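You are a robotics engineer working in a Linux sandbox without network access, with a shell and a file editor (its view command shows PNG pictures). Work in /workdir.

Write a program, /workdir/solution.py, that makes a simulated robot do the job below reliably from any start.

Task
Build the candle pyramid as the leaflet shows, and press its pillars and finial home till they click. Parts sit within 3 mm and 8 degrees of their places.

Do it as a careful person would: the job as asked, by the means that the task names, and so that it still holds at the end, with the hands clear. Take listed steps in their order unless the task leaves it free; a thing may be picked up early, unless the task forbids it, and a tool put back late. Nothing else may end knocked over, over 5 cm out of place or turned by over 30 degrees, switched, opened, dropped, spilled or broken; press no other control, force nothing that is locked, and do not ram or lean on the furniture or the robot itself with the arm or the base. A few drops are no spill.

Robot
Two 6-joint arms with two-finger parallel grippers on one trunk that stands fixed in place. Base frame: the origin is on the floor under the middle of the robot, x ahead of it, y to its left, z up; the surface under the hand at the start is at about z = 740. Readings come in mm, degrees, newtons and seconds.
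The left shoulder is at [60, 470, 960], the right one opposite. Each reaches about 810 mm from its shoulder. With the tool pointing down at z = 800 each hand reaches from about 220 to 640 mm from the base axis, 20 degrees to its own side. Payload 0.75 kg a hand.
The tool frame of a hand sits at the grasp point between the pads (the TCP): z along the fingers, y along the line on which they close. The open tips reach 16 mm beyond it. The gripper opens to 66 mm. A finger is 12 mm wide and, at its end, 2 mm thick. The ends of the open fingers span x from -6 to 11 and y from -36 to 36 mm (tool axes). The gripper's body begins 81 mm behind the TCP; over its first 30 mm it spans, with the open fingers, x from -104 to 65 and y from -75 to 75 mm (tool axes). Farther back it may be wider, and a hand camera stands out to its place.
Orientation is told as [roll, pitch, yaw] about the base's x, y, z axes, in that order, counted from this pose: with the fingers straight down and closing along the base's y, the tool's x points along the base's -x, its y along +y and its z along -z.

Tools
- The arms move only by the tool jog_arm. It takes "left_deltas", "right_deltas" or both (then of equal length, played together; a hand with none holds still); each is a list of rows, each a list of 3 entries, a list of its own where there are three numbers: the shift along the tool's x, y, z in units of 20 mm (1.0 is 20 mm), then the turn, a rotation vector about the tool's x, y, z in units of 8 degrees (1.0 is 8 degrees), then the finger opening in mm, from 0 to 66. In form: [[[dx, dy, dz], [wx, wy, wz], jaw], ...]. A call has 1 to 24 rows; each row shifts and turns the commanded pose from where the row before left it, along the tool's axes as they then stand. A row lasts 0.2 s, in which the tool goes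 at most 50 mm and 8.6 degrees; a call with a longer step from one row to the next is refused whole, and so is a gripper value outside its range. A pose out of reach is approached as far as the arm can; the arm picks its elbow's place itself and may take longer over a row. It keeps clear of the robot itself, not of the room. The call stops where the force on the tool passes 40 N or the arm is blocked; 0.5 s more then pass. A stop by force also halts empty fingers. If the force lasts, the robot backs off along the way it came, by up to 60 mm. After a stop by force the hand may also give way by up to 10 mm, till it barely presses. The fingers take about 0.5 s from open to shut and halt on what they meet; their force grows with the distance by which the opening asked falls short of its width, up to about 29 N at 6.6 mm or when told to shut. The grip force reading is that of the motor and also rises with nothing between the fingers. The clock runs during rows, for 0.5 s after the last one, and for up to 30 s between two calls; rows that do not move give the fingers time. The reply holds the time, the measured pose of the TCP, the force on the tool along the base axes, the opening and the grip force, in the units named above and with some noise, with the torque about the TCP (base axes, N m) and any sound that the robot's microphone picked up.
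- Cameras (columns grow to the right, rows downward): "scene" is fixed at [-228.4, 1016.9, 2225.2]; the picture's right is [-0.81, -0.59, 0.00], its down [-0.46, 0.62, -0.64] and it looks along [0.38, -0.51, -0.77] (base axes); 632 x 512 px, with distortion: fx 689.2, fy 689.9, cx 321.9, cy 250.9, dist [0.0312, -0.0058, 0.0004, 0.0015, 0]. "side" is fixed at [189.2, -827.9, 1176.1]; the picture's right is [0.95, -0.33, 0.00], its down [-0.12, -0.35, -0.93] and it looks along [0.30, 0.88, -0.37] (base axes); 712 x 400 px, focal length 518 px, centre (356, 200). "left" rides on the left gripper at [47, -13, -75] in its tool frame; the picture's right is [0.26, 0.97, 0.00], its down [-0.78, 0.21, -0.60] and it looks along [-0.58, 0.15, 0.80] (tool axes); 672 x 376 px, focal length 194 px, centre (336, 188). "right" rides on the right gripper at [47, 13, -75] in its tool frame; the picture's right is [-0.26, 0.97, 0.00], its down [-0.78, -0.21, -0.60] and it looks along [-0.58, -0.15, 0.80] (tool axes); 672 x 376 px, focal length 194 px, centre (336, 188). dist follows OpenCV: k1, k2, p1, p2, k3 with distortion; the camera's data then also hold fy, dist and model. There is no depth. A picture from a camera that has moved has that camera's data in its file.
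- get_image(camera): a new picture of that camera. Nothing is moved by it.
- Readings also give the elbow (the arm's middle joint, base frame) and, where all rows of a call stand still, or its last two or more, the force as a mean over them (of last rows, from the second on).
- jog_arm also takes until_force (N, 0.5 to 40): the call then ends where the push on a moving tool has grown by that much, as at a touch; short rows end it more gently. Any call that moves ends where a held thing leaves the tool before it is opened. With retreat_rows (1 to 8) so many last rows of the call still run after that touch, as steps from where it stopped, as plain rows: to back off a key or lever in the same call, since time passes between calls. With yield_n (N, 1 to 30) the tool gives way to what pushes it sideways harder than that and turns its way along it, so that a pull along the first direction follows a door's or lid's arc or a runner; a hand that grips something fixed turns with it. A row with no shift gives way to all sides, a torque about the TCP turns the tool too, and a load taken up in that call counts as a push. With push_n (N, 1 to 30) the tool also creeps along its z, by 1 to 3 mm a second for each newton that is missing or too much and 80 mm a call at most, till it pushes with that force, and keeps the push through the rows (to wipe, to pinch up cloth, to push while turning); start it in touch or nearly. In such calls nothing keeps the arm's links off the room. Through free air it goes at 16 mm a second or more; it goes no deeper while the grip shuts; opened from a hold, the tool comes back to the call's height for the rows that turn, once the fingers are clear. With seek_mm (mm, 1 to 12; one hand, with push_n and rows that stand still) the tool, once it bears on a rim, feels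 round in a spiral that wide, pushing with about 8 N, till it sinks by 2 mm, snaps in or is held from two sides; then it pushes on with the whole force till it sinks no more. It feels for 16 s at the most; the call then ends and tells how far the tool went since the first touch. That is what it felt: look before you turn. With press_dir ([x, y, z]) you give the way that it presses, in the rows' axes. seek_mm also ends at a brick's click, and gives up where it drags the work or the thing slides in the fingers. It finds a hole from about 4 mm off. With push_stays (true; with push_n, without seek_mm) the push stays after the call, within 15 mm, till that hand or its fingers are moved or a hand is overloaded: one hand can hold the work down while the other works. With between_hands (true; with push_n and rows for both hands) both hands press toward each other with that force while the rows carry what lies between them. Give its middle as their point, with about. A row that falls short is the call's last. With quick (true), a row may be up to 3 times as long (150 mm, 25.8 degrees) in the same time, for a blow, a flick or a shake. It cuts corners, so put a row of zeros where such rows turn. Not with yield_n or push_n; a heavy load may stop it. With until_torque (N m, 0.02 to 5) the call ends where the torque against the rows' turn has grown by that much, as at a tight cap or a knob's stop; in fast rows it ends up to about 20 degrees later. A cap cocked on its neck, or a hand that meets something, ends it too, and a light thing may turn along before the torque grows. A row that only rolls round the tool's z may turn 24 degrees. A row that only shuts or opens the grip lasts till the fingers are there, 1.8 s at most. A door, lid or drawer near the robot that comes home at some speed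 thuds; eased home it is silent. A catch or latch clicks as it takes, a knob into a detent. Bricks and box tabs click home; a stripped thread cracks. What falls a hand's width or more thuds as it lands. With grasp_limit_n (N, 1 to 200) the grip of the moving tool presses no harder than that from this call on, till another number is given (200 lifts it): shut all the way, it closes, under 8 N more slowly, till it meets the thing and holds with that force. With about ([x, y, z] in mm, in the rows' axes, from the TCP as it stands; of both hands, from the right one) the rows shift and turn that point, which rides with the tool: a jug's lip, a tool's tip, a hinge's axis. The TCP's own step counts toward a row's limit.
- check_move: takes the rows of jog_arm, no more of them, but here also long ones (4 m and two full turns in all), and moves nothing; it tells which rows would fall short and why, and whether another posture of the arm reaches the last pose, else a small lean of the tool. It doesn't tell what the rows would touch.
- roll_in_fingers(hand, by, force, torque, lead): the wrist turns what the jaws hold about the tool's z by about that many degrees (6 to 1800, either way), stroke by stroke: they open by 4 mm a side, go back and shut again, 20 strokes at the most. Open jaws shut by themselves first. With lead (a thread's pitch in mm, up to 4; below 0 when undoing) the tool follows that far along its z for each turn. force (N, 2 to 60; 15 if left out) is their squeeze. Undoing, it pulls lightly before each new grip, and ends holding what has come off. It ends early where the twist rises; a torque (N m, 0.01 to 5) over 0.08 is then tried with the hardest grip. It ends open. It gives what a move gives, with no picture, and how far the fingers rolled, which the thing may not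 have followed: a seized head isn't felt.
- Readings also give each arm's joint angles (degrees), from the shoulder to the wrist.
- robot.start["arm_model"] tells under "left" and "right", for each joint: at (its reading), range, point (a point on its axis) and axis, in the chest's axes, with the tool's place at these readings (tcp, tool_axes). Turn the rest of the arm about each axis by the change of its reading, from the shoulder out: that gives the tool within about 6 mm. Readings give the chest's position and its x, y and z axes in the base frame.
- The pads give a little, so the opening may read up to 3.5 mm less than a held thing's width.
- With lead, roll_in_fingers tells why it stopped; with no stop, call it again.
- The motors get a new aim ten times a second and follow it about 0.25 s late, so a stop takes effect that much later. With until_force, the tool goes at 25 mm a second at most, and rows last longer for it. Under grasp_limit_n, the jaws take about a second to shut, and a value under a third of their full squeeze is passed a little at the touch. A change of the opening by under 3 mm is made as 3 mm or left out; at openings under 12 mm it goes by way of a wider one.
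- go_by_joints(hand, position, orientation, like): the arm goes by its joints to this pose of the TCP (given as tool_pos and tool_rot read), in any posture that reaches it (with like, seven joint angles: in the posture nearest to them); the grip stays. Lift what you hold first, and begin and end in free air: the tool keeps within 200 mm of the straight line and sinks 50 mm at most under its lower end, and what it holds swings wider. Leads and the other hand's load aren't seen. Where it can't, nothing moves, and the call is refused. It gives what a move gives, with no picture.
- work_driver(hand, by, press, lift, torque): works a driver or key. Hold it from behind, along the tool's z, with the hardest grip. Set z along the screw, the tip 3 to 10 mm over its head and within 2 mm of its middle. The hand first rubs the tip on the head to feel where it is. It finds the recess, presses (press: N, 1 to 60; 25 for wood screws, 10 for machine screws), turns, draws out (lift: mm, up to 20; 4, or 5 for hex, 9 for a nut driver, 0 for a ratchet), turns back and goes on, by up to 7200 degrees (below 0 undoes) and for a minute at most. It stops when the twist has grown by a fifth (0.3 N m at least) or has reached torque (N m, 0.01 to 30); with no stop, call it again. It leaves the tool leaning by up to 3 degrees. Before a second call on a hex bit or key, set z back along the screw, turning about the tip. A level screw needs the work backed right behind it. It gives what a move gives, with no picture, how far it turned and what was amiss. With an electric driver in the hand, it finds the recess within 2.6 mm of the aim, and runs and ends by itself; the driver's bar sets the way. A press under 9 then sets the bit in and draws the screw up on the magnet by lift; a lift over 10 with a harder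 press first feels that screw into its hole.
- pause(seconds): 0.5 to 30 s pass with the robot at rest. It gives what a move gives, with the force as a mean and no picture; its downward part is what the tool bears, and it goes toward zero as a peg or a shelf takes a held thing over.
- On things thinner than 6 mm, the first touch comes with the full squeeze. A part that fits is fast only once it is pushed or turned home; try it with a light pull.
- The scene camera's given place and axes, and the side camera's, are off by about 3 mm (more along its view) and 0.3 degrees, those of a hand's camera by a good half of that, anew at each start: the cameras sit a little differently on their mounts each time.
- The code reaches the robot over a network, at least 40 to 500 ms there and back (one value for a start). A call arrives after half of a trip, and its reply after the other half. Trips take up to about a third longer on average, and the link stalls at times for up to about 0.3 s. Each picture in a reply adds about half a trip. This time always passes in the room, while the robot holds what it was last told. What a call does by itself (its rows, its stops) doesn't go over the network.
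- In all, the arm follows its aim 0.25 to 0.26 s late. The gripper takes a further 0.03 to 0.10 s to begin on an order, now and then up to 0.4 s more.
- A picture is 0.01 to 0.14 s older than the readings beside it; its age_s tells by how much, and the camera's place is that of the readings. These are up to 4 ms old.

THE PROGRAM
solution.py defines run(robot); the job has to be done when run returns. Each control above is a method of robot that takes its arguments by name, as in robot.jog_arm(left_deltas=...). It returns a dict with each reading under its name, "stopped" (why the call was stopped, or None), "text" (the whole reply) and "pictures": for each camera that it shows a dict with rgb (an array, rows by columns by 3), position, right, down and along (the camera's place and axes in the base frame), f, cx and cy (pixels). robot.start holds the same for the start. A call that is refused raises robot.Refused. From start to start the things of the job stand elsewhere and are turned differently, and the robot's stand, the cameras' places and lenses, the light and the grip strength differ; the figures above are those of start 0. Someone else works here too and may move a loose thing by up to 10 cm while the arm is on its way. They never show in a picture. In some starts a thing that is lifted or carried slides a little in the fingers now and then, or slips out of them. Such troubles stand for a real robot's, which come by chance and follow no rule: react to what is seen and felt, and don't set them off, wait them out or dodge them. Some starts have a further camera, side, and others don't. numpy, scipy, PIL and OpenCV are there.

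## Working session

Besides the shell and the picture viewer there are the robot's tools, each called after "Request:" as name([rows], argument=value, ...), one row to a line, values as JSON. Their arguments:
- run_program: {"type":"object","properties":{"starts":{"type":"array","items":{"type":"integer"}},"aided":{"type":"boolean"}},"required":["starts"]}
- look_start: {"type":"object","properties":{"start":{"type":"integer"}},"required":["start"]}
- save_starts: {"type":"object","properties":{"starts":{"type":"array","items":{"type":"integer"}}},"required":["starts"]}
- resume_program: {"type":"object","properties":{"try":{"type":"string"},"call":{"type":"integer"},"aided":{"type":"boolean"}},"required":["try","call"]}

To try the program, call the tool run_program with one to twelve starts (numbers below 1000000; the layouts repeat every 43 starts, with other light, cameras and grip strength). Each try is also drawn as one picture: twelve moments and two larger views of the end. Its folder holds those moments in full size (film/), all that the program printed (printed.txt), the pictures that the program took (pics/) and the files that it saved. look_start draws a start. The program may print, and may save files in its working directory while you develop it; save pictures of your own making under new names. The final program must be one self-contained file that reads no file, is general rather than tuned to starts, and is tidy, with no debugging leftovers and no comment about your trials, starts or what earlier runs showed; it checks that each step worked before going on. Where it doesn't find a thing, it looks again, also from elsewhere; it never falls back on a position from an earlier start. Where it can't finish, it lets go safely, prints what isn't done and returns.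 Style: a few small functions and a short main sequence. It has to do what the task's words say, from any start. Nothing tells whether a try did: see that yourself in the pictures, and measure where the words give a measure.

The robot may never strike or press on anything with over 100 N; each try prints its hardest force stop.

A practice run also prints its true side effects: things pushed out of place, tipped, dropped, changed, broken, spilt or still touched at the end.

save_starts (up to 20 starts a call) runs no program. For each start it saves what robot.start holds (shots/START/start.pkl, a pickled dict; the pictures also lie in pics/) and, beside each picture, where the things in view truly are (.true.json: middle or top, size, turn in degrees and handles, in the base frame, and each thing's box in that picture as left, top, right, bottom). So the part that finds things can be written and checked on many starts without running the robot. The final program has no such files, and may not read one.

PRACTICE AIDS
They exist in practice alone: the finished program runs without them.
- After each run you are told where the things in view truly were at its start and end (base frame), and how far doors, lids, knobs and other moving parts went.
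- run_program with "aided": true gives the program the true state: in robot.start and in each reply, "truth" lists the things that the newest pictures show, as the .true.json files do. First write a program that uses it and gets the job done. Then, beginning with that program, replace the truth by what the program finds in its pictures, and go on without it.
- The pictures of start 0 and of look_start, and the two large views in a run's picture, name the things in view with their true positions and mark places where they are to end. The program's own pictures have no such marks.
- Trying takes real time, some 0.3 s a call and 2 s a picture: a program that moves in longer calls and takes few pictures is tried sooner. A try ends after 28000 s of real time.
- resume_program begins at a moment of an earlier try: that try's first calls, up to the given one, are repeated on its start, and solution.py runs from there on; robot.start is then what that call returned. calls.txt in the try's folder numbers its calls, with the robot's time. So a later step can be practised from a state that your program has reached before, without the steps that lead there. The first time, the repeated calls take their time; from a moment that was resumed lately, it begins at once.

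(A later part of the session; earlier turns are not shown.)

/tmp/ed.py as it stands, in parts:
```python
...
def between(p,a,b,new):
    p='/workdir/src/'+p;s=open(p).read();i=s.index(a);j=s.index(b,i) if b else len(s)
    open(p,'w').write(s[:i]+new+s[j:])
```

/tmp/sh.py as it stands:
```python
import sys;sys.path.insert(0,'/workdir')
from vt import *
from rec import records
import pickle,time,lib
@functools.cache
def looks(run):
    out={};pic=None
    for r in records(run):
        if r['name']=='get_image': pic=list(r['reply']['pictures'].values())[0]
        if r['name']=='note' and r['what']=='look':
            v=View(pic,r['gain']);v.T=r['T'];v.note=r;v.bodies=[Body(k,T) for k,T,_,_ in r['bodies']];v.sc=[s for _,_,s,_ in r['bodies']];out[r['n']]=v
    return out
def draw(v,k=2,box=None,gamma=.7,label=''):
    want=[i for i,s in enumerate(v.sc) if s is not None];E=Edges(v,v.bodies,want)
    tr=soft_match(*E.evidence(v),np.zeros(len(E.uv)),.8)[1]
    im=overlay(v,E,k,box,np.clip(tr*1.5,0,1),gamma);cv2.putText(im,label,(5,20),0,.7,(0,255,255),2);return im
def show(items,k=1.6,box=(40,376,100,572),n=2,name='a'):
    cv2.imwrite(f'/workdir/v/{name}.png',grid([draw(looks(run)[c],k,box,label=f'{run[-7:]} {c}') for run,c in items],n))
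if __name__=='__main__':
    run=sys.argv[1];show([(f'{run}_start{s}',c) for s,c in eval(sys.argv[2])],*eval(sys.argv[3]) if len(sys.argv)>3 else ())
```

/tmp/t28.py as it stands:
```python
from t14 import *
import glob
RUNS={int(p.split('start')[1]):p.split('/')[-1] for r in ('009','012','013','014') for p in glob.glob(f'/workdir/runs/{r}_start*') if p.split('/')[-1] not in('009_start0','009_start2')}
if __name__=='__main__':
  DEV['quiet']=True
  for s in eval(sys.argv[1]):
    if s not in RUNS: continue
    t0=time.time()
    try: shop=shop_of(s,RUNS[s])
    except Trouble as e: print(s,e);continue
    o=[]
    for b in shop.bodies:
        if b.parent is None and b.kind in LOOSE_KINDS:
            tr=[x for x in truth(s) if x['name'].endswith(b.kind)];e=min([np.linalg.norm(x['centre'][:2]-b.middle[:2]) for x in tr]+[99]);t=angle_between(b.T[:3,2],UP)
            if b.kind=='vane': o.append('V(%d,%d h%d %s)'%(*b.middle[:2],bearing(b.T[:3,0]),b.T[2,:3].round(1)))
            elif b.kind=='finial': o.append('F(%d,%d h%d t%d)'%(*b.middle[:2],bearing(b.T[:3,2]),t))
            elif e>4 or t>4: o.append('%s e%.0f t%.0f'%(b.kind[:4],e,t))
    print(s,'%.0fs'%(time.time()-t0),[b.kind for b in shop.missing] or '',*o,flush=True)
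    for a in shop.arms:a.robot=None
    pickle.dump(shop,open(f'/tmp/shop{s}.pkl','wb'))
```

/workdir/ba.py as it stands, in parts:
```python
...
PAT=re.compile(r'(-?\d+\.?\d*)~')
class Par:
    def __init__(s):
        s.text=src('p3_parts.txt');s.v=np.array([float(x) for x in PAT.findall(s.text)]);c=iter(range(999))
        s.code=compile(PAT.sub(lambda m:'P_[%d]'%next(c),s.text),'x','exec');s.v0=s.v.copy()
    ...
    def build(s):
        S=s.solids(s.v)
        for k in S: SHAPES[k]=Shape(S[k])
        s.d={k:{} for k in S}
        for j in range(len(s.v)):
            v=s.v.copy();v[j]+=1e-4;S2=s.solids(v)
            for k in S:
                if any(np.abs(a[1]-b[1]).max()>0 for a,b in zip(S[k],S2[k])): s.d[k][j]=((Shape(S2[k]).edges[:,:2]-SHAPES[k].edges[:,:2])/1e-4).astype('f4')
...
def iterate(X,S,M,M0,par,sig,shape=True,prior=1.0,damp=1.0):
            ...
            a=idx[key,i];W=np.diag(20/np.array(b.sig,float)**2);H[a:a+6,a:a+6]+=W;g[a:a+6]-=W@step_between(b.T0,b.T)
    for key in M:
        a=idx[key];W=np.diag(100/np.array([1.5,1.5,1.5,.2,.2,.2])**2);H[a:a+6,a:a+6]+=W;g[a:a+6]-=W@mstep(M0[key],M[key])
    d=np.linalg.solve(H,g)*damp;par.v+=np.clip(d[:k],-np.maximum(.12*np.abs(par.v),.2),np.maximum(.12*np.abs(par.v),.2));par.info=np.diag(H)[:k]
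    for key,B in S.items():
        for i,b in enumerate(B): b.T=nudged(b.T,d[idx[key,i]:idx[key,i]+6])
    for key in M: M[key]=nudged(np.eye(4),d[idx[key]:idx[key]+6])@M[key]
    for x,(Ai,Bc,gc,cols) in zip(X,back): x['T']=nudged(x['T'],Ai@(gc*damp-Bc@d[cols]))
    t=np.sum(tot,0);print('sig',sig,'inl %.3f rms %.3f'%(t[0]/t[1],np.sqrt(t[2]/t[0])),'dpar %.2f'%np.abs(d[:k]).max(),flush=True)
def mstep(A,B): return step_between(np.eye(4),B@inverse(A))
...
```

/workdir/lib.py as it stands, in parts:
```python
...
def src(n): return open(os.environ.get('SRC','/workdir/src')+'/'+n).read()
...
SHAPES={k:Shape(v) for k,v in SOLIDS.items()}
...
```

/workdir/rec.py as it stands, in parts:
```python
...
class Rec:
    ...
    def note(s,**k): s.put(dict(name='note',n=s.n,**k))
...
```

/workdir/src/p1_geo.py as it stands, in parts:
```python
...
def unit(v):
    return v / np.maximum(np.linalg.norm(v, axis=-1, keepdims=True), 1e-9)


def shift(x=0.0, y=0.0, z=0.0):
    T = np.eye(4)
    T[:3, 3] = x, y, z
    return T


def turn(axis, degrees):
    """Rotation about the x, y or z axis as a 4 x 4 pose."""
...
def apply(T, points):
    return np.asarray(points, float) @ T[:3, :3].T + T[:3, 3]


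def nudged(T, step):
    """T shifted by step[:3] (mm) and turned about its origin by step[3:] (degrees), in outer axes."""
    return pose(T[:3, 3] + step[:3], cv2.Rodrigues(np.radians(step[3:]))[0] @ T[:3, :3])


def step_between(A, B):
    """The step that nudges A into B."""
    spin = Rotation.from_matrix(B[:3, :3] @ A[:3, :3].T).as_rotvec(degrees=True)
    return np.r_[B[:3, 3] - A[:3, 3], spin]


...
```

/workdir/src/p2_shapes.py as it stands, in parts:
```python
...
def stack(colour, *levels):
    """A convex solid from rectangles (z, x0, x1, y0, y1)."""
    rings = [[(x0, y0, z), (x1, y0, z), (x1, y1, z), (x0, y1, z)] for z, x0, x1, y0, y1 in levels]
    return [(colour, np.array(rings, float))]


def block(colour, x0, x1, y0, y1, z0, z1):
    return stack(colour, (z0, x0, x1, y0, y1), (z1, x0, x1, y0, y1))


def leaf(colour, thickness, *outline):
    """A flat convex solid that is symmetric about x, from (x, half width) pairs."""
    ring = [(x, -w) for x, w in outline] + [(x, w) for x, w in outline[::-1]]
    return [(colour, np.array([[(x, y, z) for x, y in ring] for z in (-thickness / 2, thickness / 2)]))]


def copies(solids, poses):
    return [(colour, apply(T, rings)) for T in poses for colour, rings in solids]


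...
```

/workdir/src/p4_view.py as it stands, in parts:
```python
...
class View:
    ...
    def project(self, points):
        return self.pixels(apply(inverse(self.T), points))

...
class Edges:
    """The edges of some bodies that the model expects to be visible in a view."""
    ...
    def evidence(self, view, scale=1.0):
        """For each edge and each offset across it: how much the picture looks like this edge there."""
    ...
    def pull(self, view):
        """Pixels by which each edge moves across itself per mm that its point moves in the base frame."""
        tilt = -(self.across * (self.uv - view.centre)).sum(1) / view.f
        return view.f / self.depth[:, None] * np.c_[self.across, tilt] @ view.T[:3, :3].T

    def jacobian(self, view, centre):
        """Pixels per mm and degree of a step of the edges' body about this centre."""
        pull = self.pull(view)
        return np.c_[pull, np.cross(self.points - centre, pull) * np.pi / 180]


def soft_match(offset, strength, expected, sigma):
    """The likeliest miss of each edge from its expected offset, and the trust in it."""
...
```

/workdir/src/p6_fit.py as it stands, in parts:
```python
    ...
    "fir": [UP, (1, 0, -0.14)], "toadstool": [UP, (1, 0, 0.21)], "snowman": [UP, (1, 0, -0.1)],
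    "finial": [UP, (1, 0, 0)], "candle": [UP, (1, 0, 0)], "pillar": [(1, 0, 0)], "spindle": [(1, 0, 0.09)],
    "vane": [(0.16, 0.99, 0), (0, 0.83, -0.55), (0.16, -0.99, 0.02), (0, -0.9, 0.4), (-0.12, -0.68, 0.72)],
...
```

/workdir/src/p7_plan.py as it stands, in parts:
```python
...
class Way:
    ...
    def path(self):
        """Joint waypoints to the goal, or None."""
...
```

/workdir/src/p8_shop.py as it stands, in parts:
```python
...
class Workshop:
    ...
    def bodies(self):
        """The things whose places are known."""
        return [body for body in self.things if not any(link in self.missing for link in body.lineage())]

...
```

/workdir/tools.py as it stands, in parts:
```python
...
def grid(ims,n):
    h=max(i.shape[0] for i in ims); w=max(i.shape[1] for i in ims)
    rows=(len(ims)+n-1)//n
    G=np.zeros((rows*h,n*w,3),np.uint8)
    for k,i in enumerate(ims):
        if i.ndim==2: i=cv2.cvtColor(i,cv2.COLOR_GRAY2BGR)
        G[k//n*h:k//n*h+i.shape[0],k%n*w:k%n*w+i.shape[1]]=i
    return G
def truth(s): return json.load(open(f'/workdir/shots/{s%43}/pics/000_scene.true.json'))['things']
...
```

```bash
cd /workdir; cat vt.py tools.py /tmp/t50.py; ls runs/016_start5; ls runs
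```

```text
from lib import *
from tools import *
import kin
def fingers(tool,w): return [Body('finger',tool@shift(0,w/2)),Body('other finger',tool@shift(0,-w/2))]
def toolpose(r,h): return pose(*kin.pose(r,h))
def flat(x,y,z,yaw): return shift(x,y,z)@turn('z',yaw)
def truth_bodies(s):
    t=truth(s);B=[]
    get=lambda n:[x for x in t if x['name']==n]
    c=get('pyramid candle');yaw=c[0]['yaw']+90;m=np.mean([x['centre'] for x in c],0)
    R=flat(m[0],m[1],748,yaw);B.append(Body('right board',R))
    for a in CANDLE_STANDS:B.append(Body('candle',R@shift(*a)))
    for a in PILLAR_STANDS:B.append(Body('pillar',R@shift(*a)))
    B.append(Body('spindle',R@shift(*SPINDLE_STAND)))
    y=get('yoke')[0];Lb=flat(*y['centre'][:2],748,y['yaw']);B.append(Body('left board',Lb));B.append(Body('yoke',Lb@shift(0,0,8)))
    for n,k in (('pyramid base','base'),('turntable','turntable'),('wooden fir','fir'),('toadstool','toadstool'),('snowman','snowman'),('rotor hub','hub')):
        for x in get(n):
            if x['tilt']<3:B.append(Body(k,flat(*x['centre'][:2],x['foot_top_z'][0],x['yaw'])))
    for k,x in enumerate(get('vane')):
        if x['tilt']<4 and abs(x['centre'][2]-766)<2:B.append(Body('vane',Lb@VANE_STANDS[k]))
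    return B
def overlay(view,E,k=3,box=None,col=None,gamma=.7):
    im=(255*(np.clip(view.rgb[...,::-1],0,255)/255)**gamma).astype('u1');im=up(im,k)
    for i,(u,v) in enumerate(E.uv):
        c=(255,255,0) if col is None else (255*float(col[i]),255*float(col[i]),255*float(1-col[i]))
        cv2.circle(im,(int(((u+.5)*k-.5)*8),int(((v+.5)*k-.5)*8)),7,c,-1,cv2.LINE_AA,3)
    im=im[::-1,::-1]
    if box is not None: im=im[int(box[0]*k):int(box[1]*k),int(box[2]*k):int(box[3]*k)]
    return np.ascontiguousarray(im)
def coarse(view,B,want,rng=22):
    E=Edges(view,B,want);m=E.colour[:,0]!=E.colour[:,1];E.keep(m&(E.colour!=BLACK).all(1))
    if len(E.uv)<30: return 0
    E.keep(np.arange(len(E.uv))%max(1,len(E.uv)//350)==0)
    P=np.concatenate([E.uv-2*E.across,E.uv+2*E.across]);C=np.r_[E.colour[:,0],E.colour[:,1]]
    d=np.c_[(P-view.centre)/view.f,np.ones(len(P))];n=len(E.uv)
    c=np.zeros(3)
    for st,r in ((.8,(7,7,3)),(.3,(3,3,4))):
        g=np.mgrid[-r[0]:r[0]+1,-r[1]:r[1]+1,-r[2]:r[2]+1].reshape(3,-1).T*[st,st,st*1.6]+c
        Rm=Rotation.from_rotvec(g,degrees=True).as_matrix()
        uv=view.pixels(np.einsum('ni,kij->knj',d,Rm)*100);a=view.agreement(uv,C)
        sc=(a[:,:n]*a[:,n:]).mean(1)-0.0005*(g**2).sum(1);c=g[sc.argmax()]
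    view.T=view.T@pose(np.zeros(3),Rotation.from_rotvec(c,degrees=True).as_matrix())
    return sc.max()
def fitcam(view,B,want,prior=(8,8,8,3,3,3),passes=(3,1.5,.8)):
    T0=view.T.copy();W=np.diag(1/np.array(prior,float)**2)
    for s0 in passes:
        E=Edges(view,B,want);E.keep((E.colour!=BLACK).all(1))
        if len(E.uv)<10: return None
        off,st=E.evidence(view);J=-E.jacobian(view,view.T[:3,3]);d=np.zeros(6);d0=step_between(T0,view.T)
        for sg in np.geomspace(s0,max(s0/2.5,.6),6):
            miss,w=soft_match(off,st,J@d,sg);H=(J*w[:,None]).T@J
            d+=np.linalg.solve(H+W,(J*w[:,None]).T@miss-W@(d+d0))
        view.T=nudged(view.T,d)
    return E,w,miss,H
def fitbody(views,occ,b,prior=(8,8,4,15,15,15),passes=(5,3,1.5,.8)):
    T0=b.T.copy();W=np.diag(5/np.array(prior,float)**2)
    for s0 in passes:
        c=apply(b.T,b.shape.middle);Es=[Edges(v,[b]+o,[0]) for v,o in zip(views,occ)]
        Z=[(*E.evidence(v),E.jacobian(v,c)) for E,v in zip(Es,views) if len(E.uv)]
        if not Z:return 0,0
        off,st,J=(np.concatenate(z) for z in zip(*Z));d=np.zeros(6)
        for sg in np.geomspace(s0,max(s0/2.5,.6),5):
            miss,w=soft_match(off,st,J@d,sg);H=(J*w[:,None]).T@J;d+=np.linalg.solve(H+W,(J*w[:,None]).T@miss-W@d)
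        b.T=nudged(b.T@shift(*b.shape.middle),d)@shift(*-b.shape.middle)
    return w.mean(),len(w)
import cv2, numpy as np, pickle, json, sys
def load(s): return pickle.load(open(f'/workdir/shots/{s}/start.pkl','rb'))
def bgr(p): return np.ascontiguousarray(p['rgb'][:,:,::-1])
def up(im,k,inter=cv2.INTER_CUBIC): return cv2.resize(im,None,fx=k,fy=k,interpolation=inter)
def grid(ims,n):
    h=max(i.shape[0] for i in ims); w=max(i.shape[1] for i in ims)
    rows=(len(ims)+n-1)//n
    G=np.zeros((rows*h,n*w,3),np.uint8)
    for k,i in enumerate(ims):
        if i.ndim==2: i=cv2.cvtColor(i,cv2.COLOR_GRAY2BGR)
        G[k//n*h:k//n*h+i.shape[0],k%n*w:k%n*w+i.shape[1]]=i
    return G
def truth(s): return json.load(open(f'/workdir/shots/{s%43}/pics/000_scene.true.json'))['things']
def proj(p,X):
    X=np.asarray(X,float)-p['position'];z=X@p['along'];x=X@p['right']/z;y=X@p['down']/z
    if 'dist' in p:
        k1,k2,p1,p2,k3=p['dist'];r=x*x+y*y;g=1+k1*r+k2*r*r+k3*r**3
        x,y=x*g+2*p1*x*y+p2*(r+2*x*x),y*g+p1*(r+2*y*y)+2*p2*x*y
    return np.stack([p['cx']+p['f']*x,p['cy']+p.get('fy',p['f'])*y],-1)
def ortho(p,o,yaw,z,xr,yr,res):
    c,s=np.cos(np.radians(yaw)),np.sin(np.radians(yaw))
    a,b=np.meshgrid(np.arange(xr[1],xr[0],-res),np.arange(yr[1],yr[0],-res),indexing='ij')
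    X=np.stack([o[0]+c*a-s*b,o[1]+s*a+c*b,0*a+z],-1);uv=proj(p,X).astype('f4')
    return cv2.remap(bgr(p),uv[...,0],uv[...,1],cv2.INTER_CUBIC)
def runlog(run): return pickle.load(open(f'/workdir/runs/{run}/log.pkl','rb'))
def runpics(run): return [e['pic'] for e in runlog(run) if e['kind']=='pic']
def show(P,idx,name='a',k=2.0,box=(90,376,130,542),n=3):
    ims=[]
    for i in idx:
        im=bgr(P[i])
        im=up(im[::-1,::-1][box[0]:box[1],box[2]:box[3]],k) if im.shape[0]==376 else cv2.resize(im,(int((box[3]-box[2])*k),int((box[1]-box[0])*k)))
        cv2.putText(im,str(i),(5,25),0,1,(0,255,255),2);ims.append(im)
    cv2.imwrite(f'/workdir/v/{name}.png',grid(ims,n))
def face(p,c,w,h,res,gamma=1.0):
    """view re-projected with a virtual camera aimed at c, world z up; scale is mm at c"""
    c=np.array(c,float);v=c-p['position'];v/=np.linalg.norm(v);r=np.cross(v,[0,0,1]);r/=np.linalg.norm(r);u=np.cross(r,v)
    a,b=np.meshgrid(np.arange(-w/2,w/2,res),np.arange(h/2,-h/2,-res))
    uv=proj(p,c+a[...,None]*r+b[...,None]*u).astype('f4')
    im=cv2.remap(bgr(p),uv[...,0],uv[...,1],cv2.INTER_CUBIC)
    return (255*(im/255.)**gamma).astype('u1')
from t28 import *
DEV['quiet']=True
_s=Workshop.search
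def search(self,views,*a,**k): self.V=views;return _s(self,views,*a,**k)
Workshop.search=search
def crop(view,body,others,k=6,r=34,draw=True):
    c=view.project(body.middle[None])[0]
    E=Edges(view,[body]+others+view.hand,[0])
    im=(255*(np.clip(view.rgb[...,::-1],0,255)/255)**.7).astype('u1')
    r=int(view.f*r/apply(inverse(view.T),body.middle)[2]);k=150/r
    M=np.array([[k,0,150-k*c[0]],[0,k,150-k*c[1]]]);o=cv2.warpAffine(im,M,(300,300),flags=cv2.INTER_CUBIC)
    if draw:
        for u,v in E.uv: cv2.circle(o,(int((k*(u-c[0])+150)*8),int((k*(v-c[1])+150)*8)),8,(255,255,0),-1,cv2.LINE_AA,3)
    return np.ascontiguousarray(o[::-1,::-1])
if __name__=='__main__':
  ims=[]
  for s in eval(sys.argv[1]):
    shop=shop_of(s,RUNS[s]);f=shop.one('finial');print(s,f.middle,f.T[2,:3])
    vs=best_views(shop.placed(shop.V),f.middle,4);oth=[b for b in shop.bodies if b is not f]
    row=[crop(v,f,oth) for v in vs]
    ims+=(row+[row[0]*0]*4)[:4]
  cv2.imwrite('/workdir/v/a.png',grid(ims,4))
calls.txt
ck100.pkl
ck115.pkl
ck132.pkl
ck134.pkl
ck157.pkl
ck183.pkl
ck53.pkl
ck70.pkl
ck85.pkl
film
film.png
log00.pk
log01.pk
log02.pk
log03.pk
out.txt
pics
printed.txt
solution.py
004_start0
005_start0
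006_start0
006_start43
006_start86
007_start0
007_start129
007_start172
007_start215
007_start43
007_start86
008_start0
008_start13
008_start24
008_start3
008_start33
008_start8
009_start0
009_start1
009_start11
009_start18
009_start2
009_start21
009_start22
009_start35
009_start37
009_start4
009_start5
009_start7
010_start1
010_start11
010_start18
010_start21
010_start4
010_start5
010_start7
011_start0
011_start129
011_start43
011_start86
012_start10
012_start12
012_start15
012_start19
012_start26
012_start29
012_start3
012_start6
013_start13
013_start14
013_start16
013_start17
013_start20
013_start23
013_start24
013_start25
013_start27
013_start28
013_start8
013_start9
014_start2
014_start30
014_start31
014_start32
014_start33
014_start34
014_start36
014_start38
014_start39
014_start40
014_start41
014_start42
015_start259
015_start260
015_start266
015_start269
015_start271
015_start272
015_start276
015_start278
015_start285
015_start289
015_start293
015_start295
016_start12
016_start15
016_start24
016_start259
016_start271
016_start272
016_start295
016_start35
016_start39
016_start40
016_start5
016_start9
```

```bash
cd /workdir; cat > /tmp/cr.py <<'E'
import sys;sys.path.insert(0,'/tmp');sys.path.insert(0,'/workdir')
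from sh import *
def crop(v,i,r=50,S=480,draw=True,at=None,gamma=.8):
    b=v.bodies[i];m=b.middle if at is None else apply(b.T,at)
    # virtual camera aimed at m
    d=unit(m-v.T[:3,3]);rr=unit(np.cross(d,UP));u=np.cross(rr,d)
    a,c=np.meshgrid(np.linspace(-r,r,S),np.linspace(r,-r,S))
    uv=v.project(m+a[...,None]*rr+c[...,None]*u).astype('f4')
    im=(255*(np.clip(v.rgb[...,::-1],0,255)/255)**gamma).astype('u1')
    o=cv2.remap(im,uv[...,0],uv[...,1],cv2.INTER_CUBIC)
    if draw:
        E=Edges(v,v.bodies,[i]);P=E.points-v.T[:3,3];P=P/(P@d)[:,None]*np.linalg.norm(m-v.T[:3,3])
        for x,y in zip(P@rr,P@u): cv2.circle(o,(int((x+r)/2/r*(S-1)*8),int((r-y)/2/r*(S-1)*8)),8,(255,255,0),-1,cv2.LINE_AA,3)
    return o
def nearest(v,kind,p=None):
    c=[i for i,b in enumerate(v.bodies) if b.kind==kind]
    held=[i for i in c if v.note['bodies'][i][3]]
    if held and p is None: return held[0]
    if p is None: p=apply(v.note['tool'],(0,0,30))
    return min(c,key=lambda i:np.linalg.norm(v.bodies[i].middle-p))
def lab(im,t): cv2.putText(im,t,(5,18),0,.55,(0,255,255),1);return im
E
cat > /tmp/a1.py <<'E'
from cr import *
L=looks('016_start5');ims=[]
for c in (27,29,31):
    v=L[c];i=[k for k,b in enumerate(v.bodies) if b.kind=='vane'][0]
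    ims.append(crop(v,i,55,500,False))
for c in (27,29,31):
    v=L[c];i=[k for k,b in enumerate(v.bodies) if b.kind=='vane'][0]
    ims.append(crop(v,i,55,500))
cv2.imwrite('/workdir/v/a.png',grid(ims,3))
E
cd /tmp; export OMP_NUM_THREADS=1 OPENBLAS_NUM_THREADS=1; python3 a1.py
```

```text
(no output)
```

View /workdir/v/a.png

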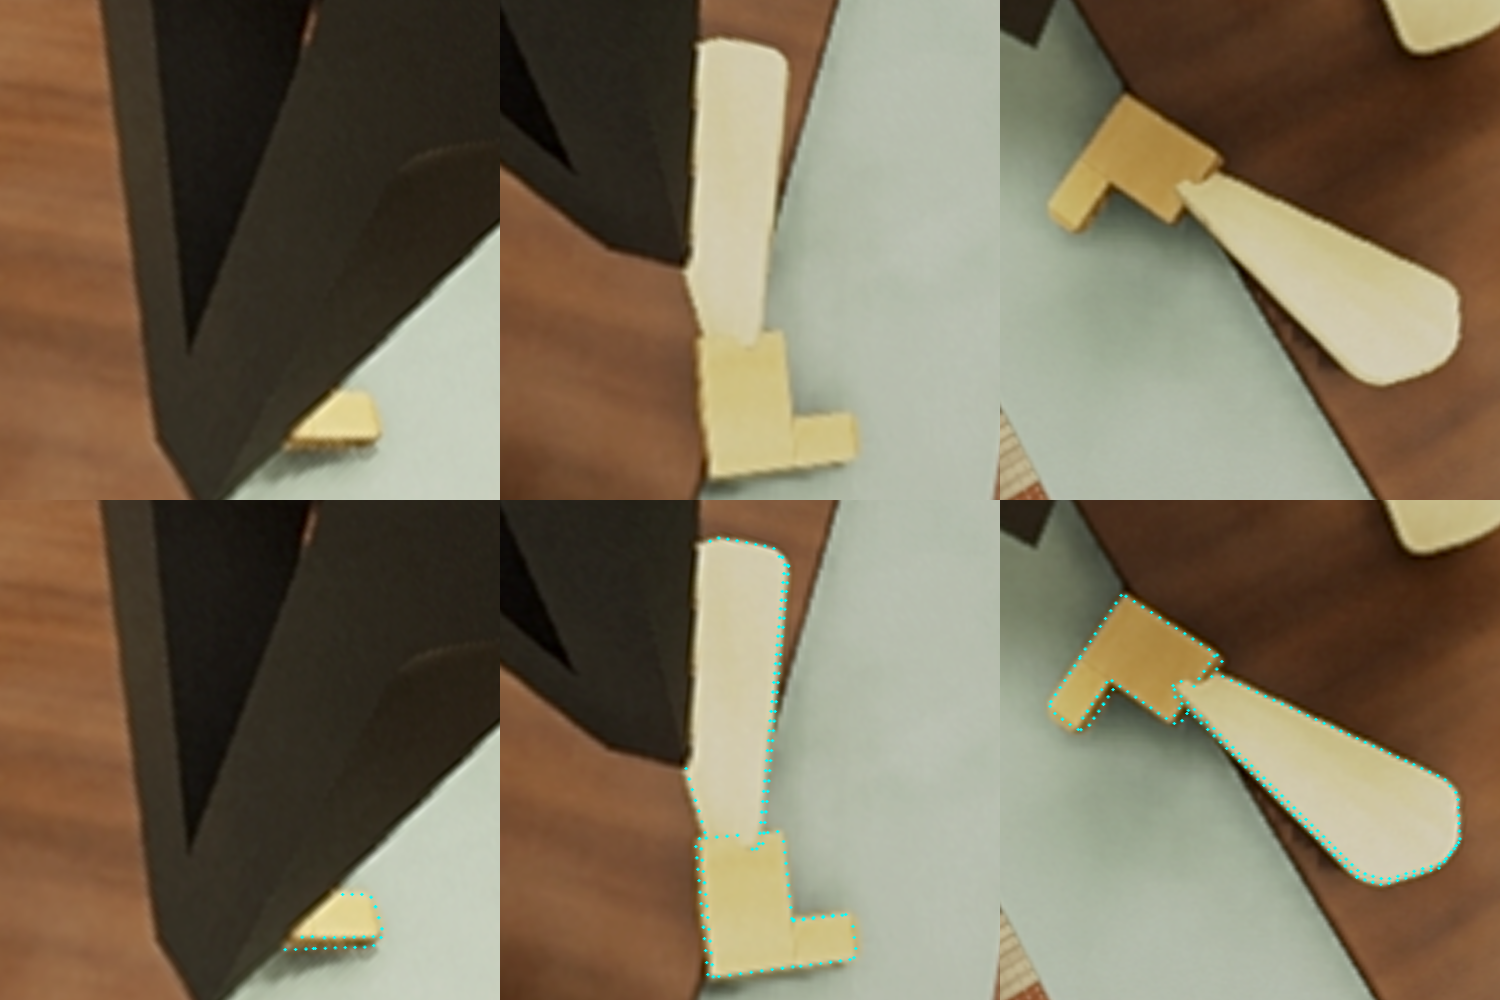

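```bash
cd /tmp; cat > /tmp/a1.py <<'E'
from cr import *
ims=[];jm=[]
for s in (5,):
  L=looks(f'016_start{s}')
  for c in (27,29,31):
    v=L[c];I=[k for k,b in enumerate(v.bodies) if b.kind=='vane' and b.T[2,2]>.98];i=max(I,key=lambda k:(v.sc[k] or (0,))[0])
    ims.append(crop(v,i,55,500,False));jm.append(crop(v,i,55,500))
cv2.imwrite('/workdir/v/a.png',grid(ims+jm,3))
E
python3 a1.py; cd /workdir; python3 -c "
from tools import *
for s in (0,5,9,12,35):
  for x in truth(s):
    if x['name']=='vane': print(s,{k:v for k,v in x.items() if k not in('box','name')})
"
```

```text
0 {'centre': [396.0, 431.0, 766.0], 'size': [95.0, 32.0, 40.0], 'yaw': -92.0, 'tilt': 2, 'foot_top_z': [745.0, 788.0]}
0 {'centre': [444.0, 429.0, 766.0], 'size': [95.0, 32.0, 40.0], 'yaw': -92.0, 'tilt': 2, 'foot_top_z': [745.0, 788.0]}
0 {'centre': [492.0, 427.0, 766.0], 'size': [95.0, 32.0, 40.0], 'yaw': -92.0, 'tilt': 2, 'foot_top_z': [745.0, 788.0]}
0 {'centre': [540.0, 425.0, 766.0], 'size': [95.0, 32.0, 40.0], 'yaw': -92.0, 'tilt': 2, 'foot_top_z': [745.0, 788.0]}
5 {'centre': [365.0, 383.0, 754.0], 'size': [95.0, 32.0, 40.0], 'yaw': -71.0, 'tilt': 75, 'foot_top_z': [727.0, 781.0]}
5 {'centre': [440.0, 441.0, 766.0], 'size': [95.0, 32.0, 40.0], 'yaw': -92.0, 'tilt': 2, 'foot_top_z': [745.0, 788.0]}
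5 {'centre': [488.0, 439.0, 766.0], 'size': [95.0, 32.0, 40.0], 'yaw': -92.0, 'tilt': 2, 'foot_top_z': [745.0, 788.0]}
5 {'centre': [536.0, 437.0, 766.0], 'size': [95.0, 32.0, 40.0], 'yaw': -92.0, 'tilt': 2, 'foot_top_z': [745.0, 788.0]}
9 {'centre': [378.0, 394.0, 766.0], 'size': [95.0, 32.0, 40.0], 'yaw': -82.0, 'tilt': 2, 'foot_top_z': [745.0, 788.0]}
9 {'centre': [425.0, 401.0, 766.0], 'size': [95.0, 32.0, 40.0], 'yaw': -82.0, 'tilt': 2, 'foot_top_z': [745.0, 788.0]}
9 {'centre': [473.0, 408.0, 766.0], 'size': [95.0, 32.0, 40.0], 'yaw': -82.0, 'tilt': 2, 'foot_top_z': [745.0, 788.0]}
9 {'centre': [520.0, 414.0, 766.0], 'size': [95.0, 32.0, 40.0], 'yaw': -82.0, 'tilt': 2, 'foot_top_z': [745.0, 788.0]}
12 {'centre': [325.0, 294.0, 754.0], 'size': [95.0, 32.0, 40.0], 'yaw': -6.0, 'tilt': 75, 'foot_top_z': [727.0, 781.0]}
12 {'centre': [400.0, 396.0, 766.0], 'size': [95.0, 32.0, 40.0], 'yaw': -93.0, 'tilt': 2, 'foot_top_z': [745.0, 788.0]}
12 {'centre': [448.0, 394.0, 766.0], 'size': [95.0, 32.0, 40.0], 'yaw': -93.0, 'tilt': 2, 'foot_top_z': [745.0, 788.0]}
12 {'centre': [496.0, 391.0, 766.0], 'size': [95.0, 32.0, 40.0], 'yaw': -93.0, 'tilt': 2, 'foot_top_z': [745.0, 788.0]}
35 {'centre': [346.0, 441.0, 751.0], 'size': [95.0, 32.0, 40.0], 'yaw': -17.0, 'tilt': 44, 'foot_top_z': [720.0, 782.0]}
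35 {'centre': [305.0, 356.0, 752.0], 'size': [95.0, 32.0, 40.0], 'yaw': -98.0, 'tilt': 59, 'foot_top_z': [727.0, 776.0]}
35 {'centre': [386.0, 531.0, 759.0], 'size': [95.0, 32.0, 40.0], 'yaw': -162.0, 'tilt': 35, 'foot_top_z': [732.0, 785.0]}
35 {'centre': [484.0, 470.0, 766.0], 'size': [95.0, 32.0, 40.0], 'yaw': -90.0, 'tilt': 2, 'foot_top_z': [745.0, 788.0]}
```

View /workdir/v/a.png

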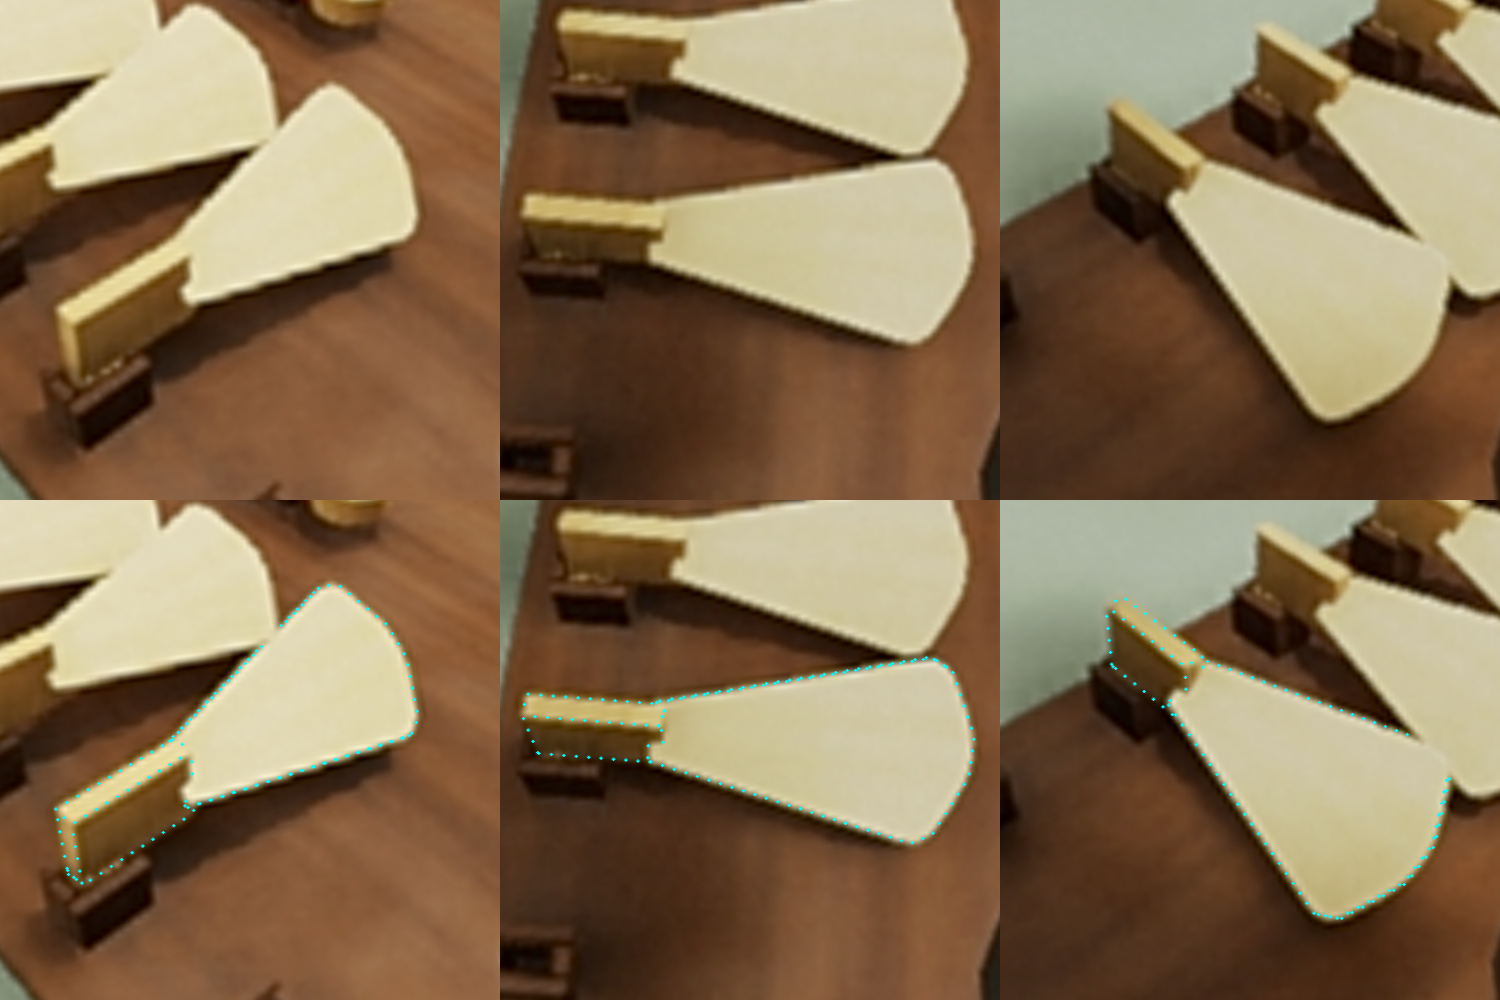

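```bash
cd /workdir; cp src/p3_parts.txt /tmp/p3_016.txt; cp -r src /tmp/src_016; cat > /tmp/ba2.py <<'E'
import sys;sys.path.insert(0,'/tmp');sys.path.insert(0,'/workdir')
from cr import *
import ba,lib
class B:
    def __init__(s,kind,T): s.kind,s.T,s.T0=kind,T.copy(),T.copy()
    shape=property(lambda s:SHAPES[s.kind])
    middle=property(lambda s:apply(s.T,s.shape.middle))
class Par(ba.Par):
    def __init__(s,text):
        s.text=text;s.v=np.array([float(x) for x in ba.PAT.findall(s.text)]);c=iter(range(999))
        s.code=compile(ba.PAT.sub(lambda m:'P_[%d]'%next(c),s.text),'x','exec');s.v0=s.v.copy()
    def show(s):
        c=iter(zip(s.v,s.info))
        for l in s.text.split('\n'):
            if '~' in l: print(ba.PAT.sub(lambda m:(lambda v,i:'%.2f<%.2f>'%(v,i**-.5))(*next(c)),l))
def iterate(X,par,sig,shape=True,far=260):
    """X: list of scenes (bodies, views); fingers are occluders only"""
    par.build();k=len(par.v);HH=np.zeros((k,k));gg=np.zeros(k);back=[];tot=[]
    for Bs,Vs in X:
        n=k+6*len(Bs)+6*len(Vs);H=np.zeros((n,n));g=np.zeros(n)
        for iv,v in enumerate(Vs):
            want=[i for i,b in enumerate(Bs) if b.kind!='leaflet' and np.linalg.norm(b.middle-v.T[:3,3])<330+b.shape.radius]
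            E=Edges(v,Bs+v.bodies[-2:],want)
            if not len(E.uv): continue
            off,st=E.evidence(v);miss,w=soft_match(off,st,np.zeros(len(off)),sig);pull=E.pull(v)
            J=np.zeros((len(w),n));a=k+6*len(Bs)+6*iv;J[:,a:a+6]=-E.jacobian(v,v.T[:3,3])
            for i in np.unique(E.body):
                m=E.body==i;b=Bs[i];ei=E.source[m,0].astype(int);al=E.source[m,1:];pl=pull[m]@b.T[:3,:3]
                if w[m].mean()<.25: w[m]=0
                if shape:
                    for j,d in par.d[b.kind].items(): J[m,j]=((d[ei,0]*(1-al)+d[ei,1]*al)*pl).sum(1)*(E.depth[m]<far)
                J[m,k+6*i:k+6*i+6]=E.jacobian(v,b.T[:3,3])[m]
                if par.d[b.kind]: tot.append((w[m].sum(),m.sum(),(w*miss**2)[m].sum()))
            H+=(J*w[:,None]).T@J;g+=(J*w[:,None]).T@miss
            W=np.diag(1/np.array([1.5,1.5,1.5,.5,.5,.5])**2);H[a:a+6,a:a+6]+=W;g[a:a+6]-=W@step_between(v.T0,v.T)
        for i,b in enumerate(Bs):
            a=k+6*i;sg=(1,1,.02,.005,.005,.5) if b.kind in SUPPORTS else (3,3,3,5,5,5)
            W=np.diag(1/np.array(sg,float)**2);H[a:a+6,a:a+6]+=W;g[a:a+6]-=W@step_between(b.T0,b.T)
        Ai=np.linalg.inv(H[k:,k:]);HH+=H[:k,:k]-H[:k,k:]@Ai@H[k:,:k];gg+=g[:k]-H[:k,k:]@Ai@g[k:];back.append((Ai,H[k:,:k],g[k:]))
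    HH+=np.eye(k)*1.0;gg-=(par.v-par.v0)*.3
    d=np.linalg.solve(HH,gg);d=np.clip(d,-1,1);par.v+=d;par.info=1/np.diag(np.linalg.inv(HH))
    for (Bs,Vs),(Ai,C,g) in zip(X,back):
        x=(Ai@(g-C@d)).reshape(-1,6)
        for b,s in zip(Bs+Vs,x): b.T=nudged(b.T,s)
    t=np.sum(tot,0);print('sig',sig,'inl %.3f rms %.3f'%(t[0]/t[1],np.sqrt(t[2]/t[0])),'dpar %.2f'%np.abs(d).max(),flush=True)
def scene(run,calls):
    L=looks(run);Vs=[L[c] for c in calls if c in L]
    for v in Vs: v.T0=v.T.copy()
    return [B(b.kind,b.T) for b in Vs[-1].bodies[:-2]],Vs
def only(text,kinds):
    out=[];cur=None
    for l in text.split('\n'):
        m=re.match(r'    "([a-z ]+)":',l)
        if m: cur=m.group(1)
        out.append(l if cur in kinds else l.replace('~',''))
    return '\n'.join(out)
E
cat > /tmp/a2.py <<'E'
from ba2 import *
t=only(src('p3_parts.txt'),['vane','finial'])
a=t.index('    "vane"');b=t.index('    "finial"')
t=t[:a]+'''    "vane": stack(WOOD, (-14.2~, -3~, 4.8~, -1.3, 1.3), (-13~, -3.9~, 5.7~, -2.2~, 2.2~), (0, -3.9~, 5.7~, -2.2~, 2.2~)) + block(WOOD, -3.8, 25~, -2.55~, 2.55~, 0, 18.3~)
    + copies(leaf(BLADE, 1.5~, (21.7~, 6.3~), (80.2~, 20.5~), (84.7~, 18.1~), (89~, 11~), (91~, 3~)), [shift(0, 0~, 10~) @ turn("x", 39.3~)]),
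'''+t[b:]
par=Par(t);X=[]
for s in (5,9,12,15,24,35,39,40):
    X.append(scene(f'016_start{s}',range(26,43)));looks.cache_clear()
for sg,sh in ((1.2,0),(1,1),(.9,1),(.8,1),(.7,1),(.7,1),(.6,1),(.6,1)): iterate(X,par,sg,sh)
par.show()
for Bs,Vs in X: print([ (b.T[2,:3].round(2),b.T[2,3].round(1)) for b in Bs if b.kind=='vane'])
E
cd /tmp; time python3 a2.py
```

```text
sig 1.2 inl 0.658 rms 0.544 dpar 0.00
sig 1 inl 0.652 rms 0.459 dpar 0.76
sig 0.9 inl 0.649 rms 0.398 dpar 0.62
sig 0.8 inl 0.643 rms 0.372 dpar 0.45
sig 0.7 inl 0.635 rms 0.355 dpar 0.35
sig 0.7 inl 0.634 rms 0.353 dpar 0.26
sig 0.6 inl 0.622 rms 0.337 dpar 0.14
sig 0.6 inl 0.622 rms 0.335 dpar 0.18
    "vane": stack(WOOD, (-15.22<0.09>, -2.68<0.27>, 4.67<0.21>, -1.3, 1.3), (-12.90<0.32>, -3.95<0.13>, 6.20<0.12>, -2.18<0.15>, 2.10<0.25>), (0, -4.00<0.09>, 6.24<0.11>, -2.41<0.09>, 2.71<0.31>)) + block(WOOD, -3.8, 24.93<0.05>, -1.88<0.08>, 3.26<0.08>, 0, 18.76<0.04>)
    + copies(leaf(BLADE, 1.75<0.03>, (21.92<0.06>, 6.27<0.02>), (79.88<0.11>, 20.46<0.03>), (84.29<0.08>, 18.54<0.09>), (89.39<0.14>, 8.46<0.30>), (91.05<0.05>, 2.95<0.16>)), [shift(0, 0.67<0.08>, 10.99<0.04>) @ turn("x", 39.04<0.15>)]),
    "finial": rod(HOLE, -0.05, 0, 3.4) + rod(RED, 0, 8.35<0.14>, 7.42<0.04>) + rod(RED, 8, 30, 5.57<0.04>) + turned(RED, (27, 5.1), (28.52<0.16>, 8.14<0.07>), (35.51<0.24>, 7.90<0.10>), (45.62<0.18>, 0.7)),
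[(array([ 0.14, -0.95,  0.29]), 747.1), (array([-0.03,  0.  ,  1.  ]), 763.3), (array([-0.03,  0.01,  1.  ]), 763.6), (array([-0.03,  0.01,  1.  ]), 763.5), (array([-0.03,  0.  ,  1.  ]), 763.6), (array([-0.02, -0.01,  1.  ]), 763.3)]
[(array([-0.03,  0.02,  1.  ]), 763.3), (array([-0.04,  0.02,  1.  ]), 763.5), (array([-0.04,  0.02,  1.  ]), 763.8), (array([-0.03,  0.  ,  1.  ]), 763.6), (array([-0.12, -0.68,  0.72]), 753.7), (array([ 0.16, -0.99,  0.02]), 743.7)]
[(array([ 0.15, -0.95,  0.28]), 746.9), (array([-0.03,  0.01,  1.  ]), 763.7), (array([-0.03,  0.01,  1.  ]), 763.7), (array([-0.02,  0.01,  1.  ]), 763.3), (array([-0.03,  0.03,  1.  ]), 763.7), (array([ 0.18, -0.95,  0.26]), 747.0)]
[(array([ 0.17, -0.98,  0.01]), 743.7), (array([-0.03,  0.01,  1.  ]), 763.5), (array([-0.03,  0.01,  1.  ]), 763.6), (array([-0.03,  0.02,  1.  ]), 763.5), (array([-0.03,  0.03,  1.  ]), 763.6), (array([-0.03,  0.  ,  1.  ]), 763.1)]
[(array([-0.03,  0.  ,  1.  ]), 763.1), (array([-0.04,  0.01,  1.  ]), 763.8), (array([-0.04,  0.02,  1.  ]), 763.8), (array([-0.03,  0.  ,  1.  ]), 763.4), (array([-0.03, -0.  ,  1.  ]), 763.6), (array([ 0.14, -0.95,  0.29]), 747.1)]
[(array([-0.13, -0.67,  0.73]), 753.5), (array([ 0.01, -0.85,  0.53]), 749.4), (array([-0.09, -0.84,  0.53]), 749.9), (array([-0.03,  0.01,  1.  ]), 763.3), (array([-0.04,  0.01,  1.  ]), 763.4), (array([ 0.03, -0.55,  0.84]), 753.8)]
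[(array([ 0.14, -0.95,  0.28]), 746.9), (array([-0.03,  0.  ,  1.  ]), 763.4), (array([-0.03,  0.02,  1.  ]), 763.5), (array([-0.03,  0.02,  1.  ]), 763.6), (array([-0.02, -0.01,  1.  ]), 763.3), (array([-0.03, -0.02,  1.  ]), 763.5)]
[(array([-0.03,  0.01,  1.  ]), 763.5), (array([-0.03,  0.01,  1.  ]), 763.2), (array([-0.03,  0.02,  1.  ]), 763.6), (array([-0.03,  0.01,  1.  ]), 763.6), (array([ 0.15, -0.99,  0.02]), 743.3), (array([ 0.17, -0.99,  0.02]), 743.7)]
real	0m40.155s
user	1m11.438s
sys	0m1.708s
```

```bash
cd /workdir; python3 - <<'E'
import sys;sys.path.insert(0,'/tmp')
from ed import *
between('p3_parts.txt','    "vane"','    "finial"','''    "vane": stack(WOOD, (-15.1, -2.8, 4.8, -1.3, 1.3), (-13, -4, 6.1, -2.5, 2.5), (0, -4, 6.1, -2.5, 2.5)) + block(WOOD, -3.9, 25, -2.55, 2.55, 0, 18.8)
    + copies(leaf(BLADE, 1.6, (21.9, 6.3), (79.9, 20.5), (84.3, 18.5), (89.3, 8.5), (91, 3)), [shift(0, 0, 11) @ turn("x", 39.2)]),
''')
E
grep -n -A3 '"vane"' src/p3_parts.txt; cat /tmp/ed.py; for s in 35 272 15 24 39 40; do echo == $s; grep -E "STEP|TROUBLE|BLOCK|SITS|GIVING" runs/016_start$s/out.txt | sed 's/^\[\([0-9]*\) [0-9]* [0-9]*\]/\1/;s/  */ /g' | cut -c1-70 | tr '\n' ';'; done
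```

```text
37:    "vane": stack(WOOD, (-15.1, -2.8, 4.8, -1.3, 1.3), (-13, -4, 6.1, -2.5, 2.5), (0, -4, 6.1, -2.5, 2.5)) + block(WOOD, -3.9, 25, -2.55, 2.55, 0, 18.8)
38-    + copies(leaf(BLADE, 1.6, (21.9, 6.3), (79.9, 20.5), (84.3, 18.5), (89.3, 8.5), (91, 3)), [shift(0, 0, 11) @ turn("x", 39.2)]),
39-    "finial": rod(HOLE, -0.05, 0, 3.4) + rod(RED, 0, 9~, 7.3~) + rod(RED, 8, 30, 5.1~) + turned(RED, (27, 5.1), (29.5~, 7.4~), (35.5~, 7.4~), (45.5~, 0.7)),
40-    "right board": block(BOARD, -182.5~, 111.3~, -131.1~, 127.1~, -8, 0)
def sub(p,*pairs):
    p='/workdir/src/'+p;s=open(p).read()
    for a,b in pairs:
        assert s.count(a)==1,(p,a,s.count(a))
        s=s.replace(a,b)
    open(p,'w').write(s)
def between(p,a,b,new):
    p='/workdir/src/'+p;s=open(p).read();i=s.index(a);j=s.index(b,i) if b else len(s)
    open(p,'w').write(s[:i]+new+s[j:])
== 35
52 STEP vane 1;70 BLOCKED vane (0, 0) 1.4;81 SITS vane [-0.14 0.08 0.1 0.94];81 STEP vane 2;104 BLOCKED vane (0, 0) 1.9;120 SITS vane [-0.21 0.02 0.11 1.34];120 STEP vane 3;126 TROUBLE vane 3 stopped in row 2 (left hand): the force on the tool;128 STEP vane 3;133 TROUBLE vane 3 stopped in row 2 (left hand): the force on the tool;135 STEP vane 3;140 TROUBLE vane 3 stopped in row 2 (left hand): the force on the tool;142 STEP vane 3;147 TROUBLE vane 3 stopped in row 2 (left hand): the force on the tool;149 STEP vane 3;154 TROUBLE vane 3 stopped in row 2 (left hand): the force on the tool;156 STEP vane 3;156 GIVING UP vane 3;158 STEP finial 1;166 TROUBLE finial 1 there is no place to put it down;167 STEP finial 1;174 STEP finial 1;195 STEP finial 1;205 TROUBLE finial 1 its place has moved;206 STEP finial 1;219 SITS finial [0. 0.1 0.97 0.72];219 STEP click;== 272
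25 STEP the base;40 STEP turntable 1;67 SITS turntable [-0.23 0.06 -0.44 0.47];67 STEP pillar 1;93 SITS pillar [-0.05 0.08 1.74 0.29];93 STEP the click of pillar 1;106 SITS pillar [-0.03 0.25 1.19 0.25];106 STEP pillar 2;117 TROUBLE pillar 2 its place has moved;118 STEP pillar 2;136 SITS pillar [-0.03 0.1 2.28 0.88];136 STEP the click of pillar 2;150 SITS pillar [-0.03 0.1 0.61 0.21];150 STEP yoke 1;172 SITS yoke [ 1.6 0.47 -3.54 0.74];172 STEP spindle 1;194 BLOCKED spindle (0, 0) 1.5;205 BLOCKED spindle (0, 0) 1.3;214 BLOCKED spindle (1, 0) 1.4;237 SITS spindle [-0.15 -0.02 0.49 0.23];237 STEP hub 1;261 SITS hub [ 0.44 -0.2 0.31 0.3 ];261 STEP vane 1;287 SITS vane [-0.24 0.04 0.3 0.94];287 STEP vane 2;== 15
52 STEP vane 1;67 STEP vane 1;84 TROUBLE vane 1 it didn't stay where it was put;86 STEP vane 1;103 TROUBLE vane 1 it didn't stay where it was put;105 STEP vane 1;122 TROUBLE vane 1 it didn't stay where it was put;126 STEP vane 1;141 TROUBLE vane 1 it didn't stay where it was put;143 STEP vane 1;143 GIVING UP vane 1;145 STEP finial 1;168 STEP finial 1;193 SITS finial [-0.02 0.05 3.24 0.11];193 STEP click;204 SITS finial [ 0.34 -0.13 2.73 0.83];== 24
52 STEP vane 1;68 STEP vane 1;85 TROUBLE vane 1 it didn't stay where it was put;88 STEP vane 1;104 TROUBLE vane 1 it didn't stay where it was put;107 STEP vane 1;123 TROUBLE vane 1 it didn't stay where it was put;128 STEP vane 1;132 TROUBLE vane 1 out of reach;134 STEP vane 1;134 GIVING UP vane 1;136 STEP finial 1;151 STEP finial 1;173 STEP finial 1;195 SITS finial [0.01 0.02 1.65 0.32];195 STEP click;205 TROUBLE click stopped in row 3 (left hand): the held thing left th;== 39
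52 STEP vane 1;67 TROUBLE vane 1 it didn't stay where it was put;69 STEP vane 1;84 STEP vane 1;99 STEP vane 1;114 STEP vane 1;129 STEP vane 1;129 GIVING UP vane 1;131 STEP finial 1;155 STEP finial 1;178 SITS finial [-0.02 0.09 3.07 0.13];178 STEP click;185 TROUBLE click stopped in row 2 (left hand): the held thing left th;== 40
52 STEP vane 1;67 STEP vane 1;82 STEP vane 1;97 STEP vane 1;112 STEP vane 1;127 STEP vane 1;127 GIVING UP vane 1;129 STEP finial 1;151 STEP finial 1;176 SITS finial [-0.09 -0.1 0.93 0.58];176 STEP click;183 TROUBLE click stopped in row 2 (left hand): the held thing left th;185 STEP click;198 SITS finial [-0.72 -0.4 3.18 2.52];
```

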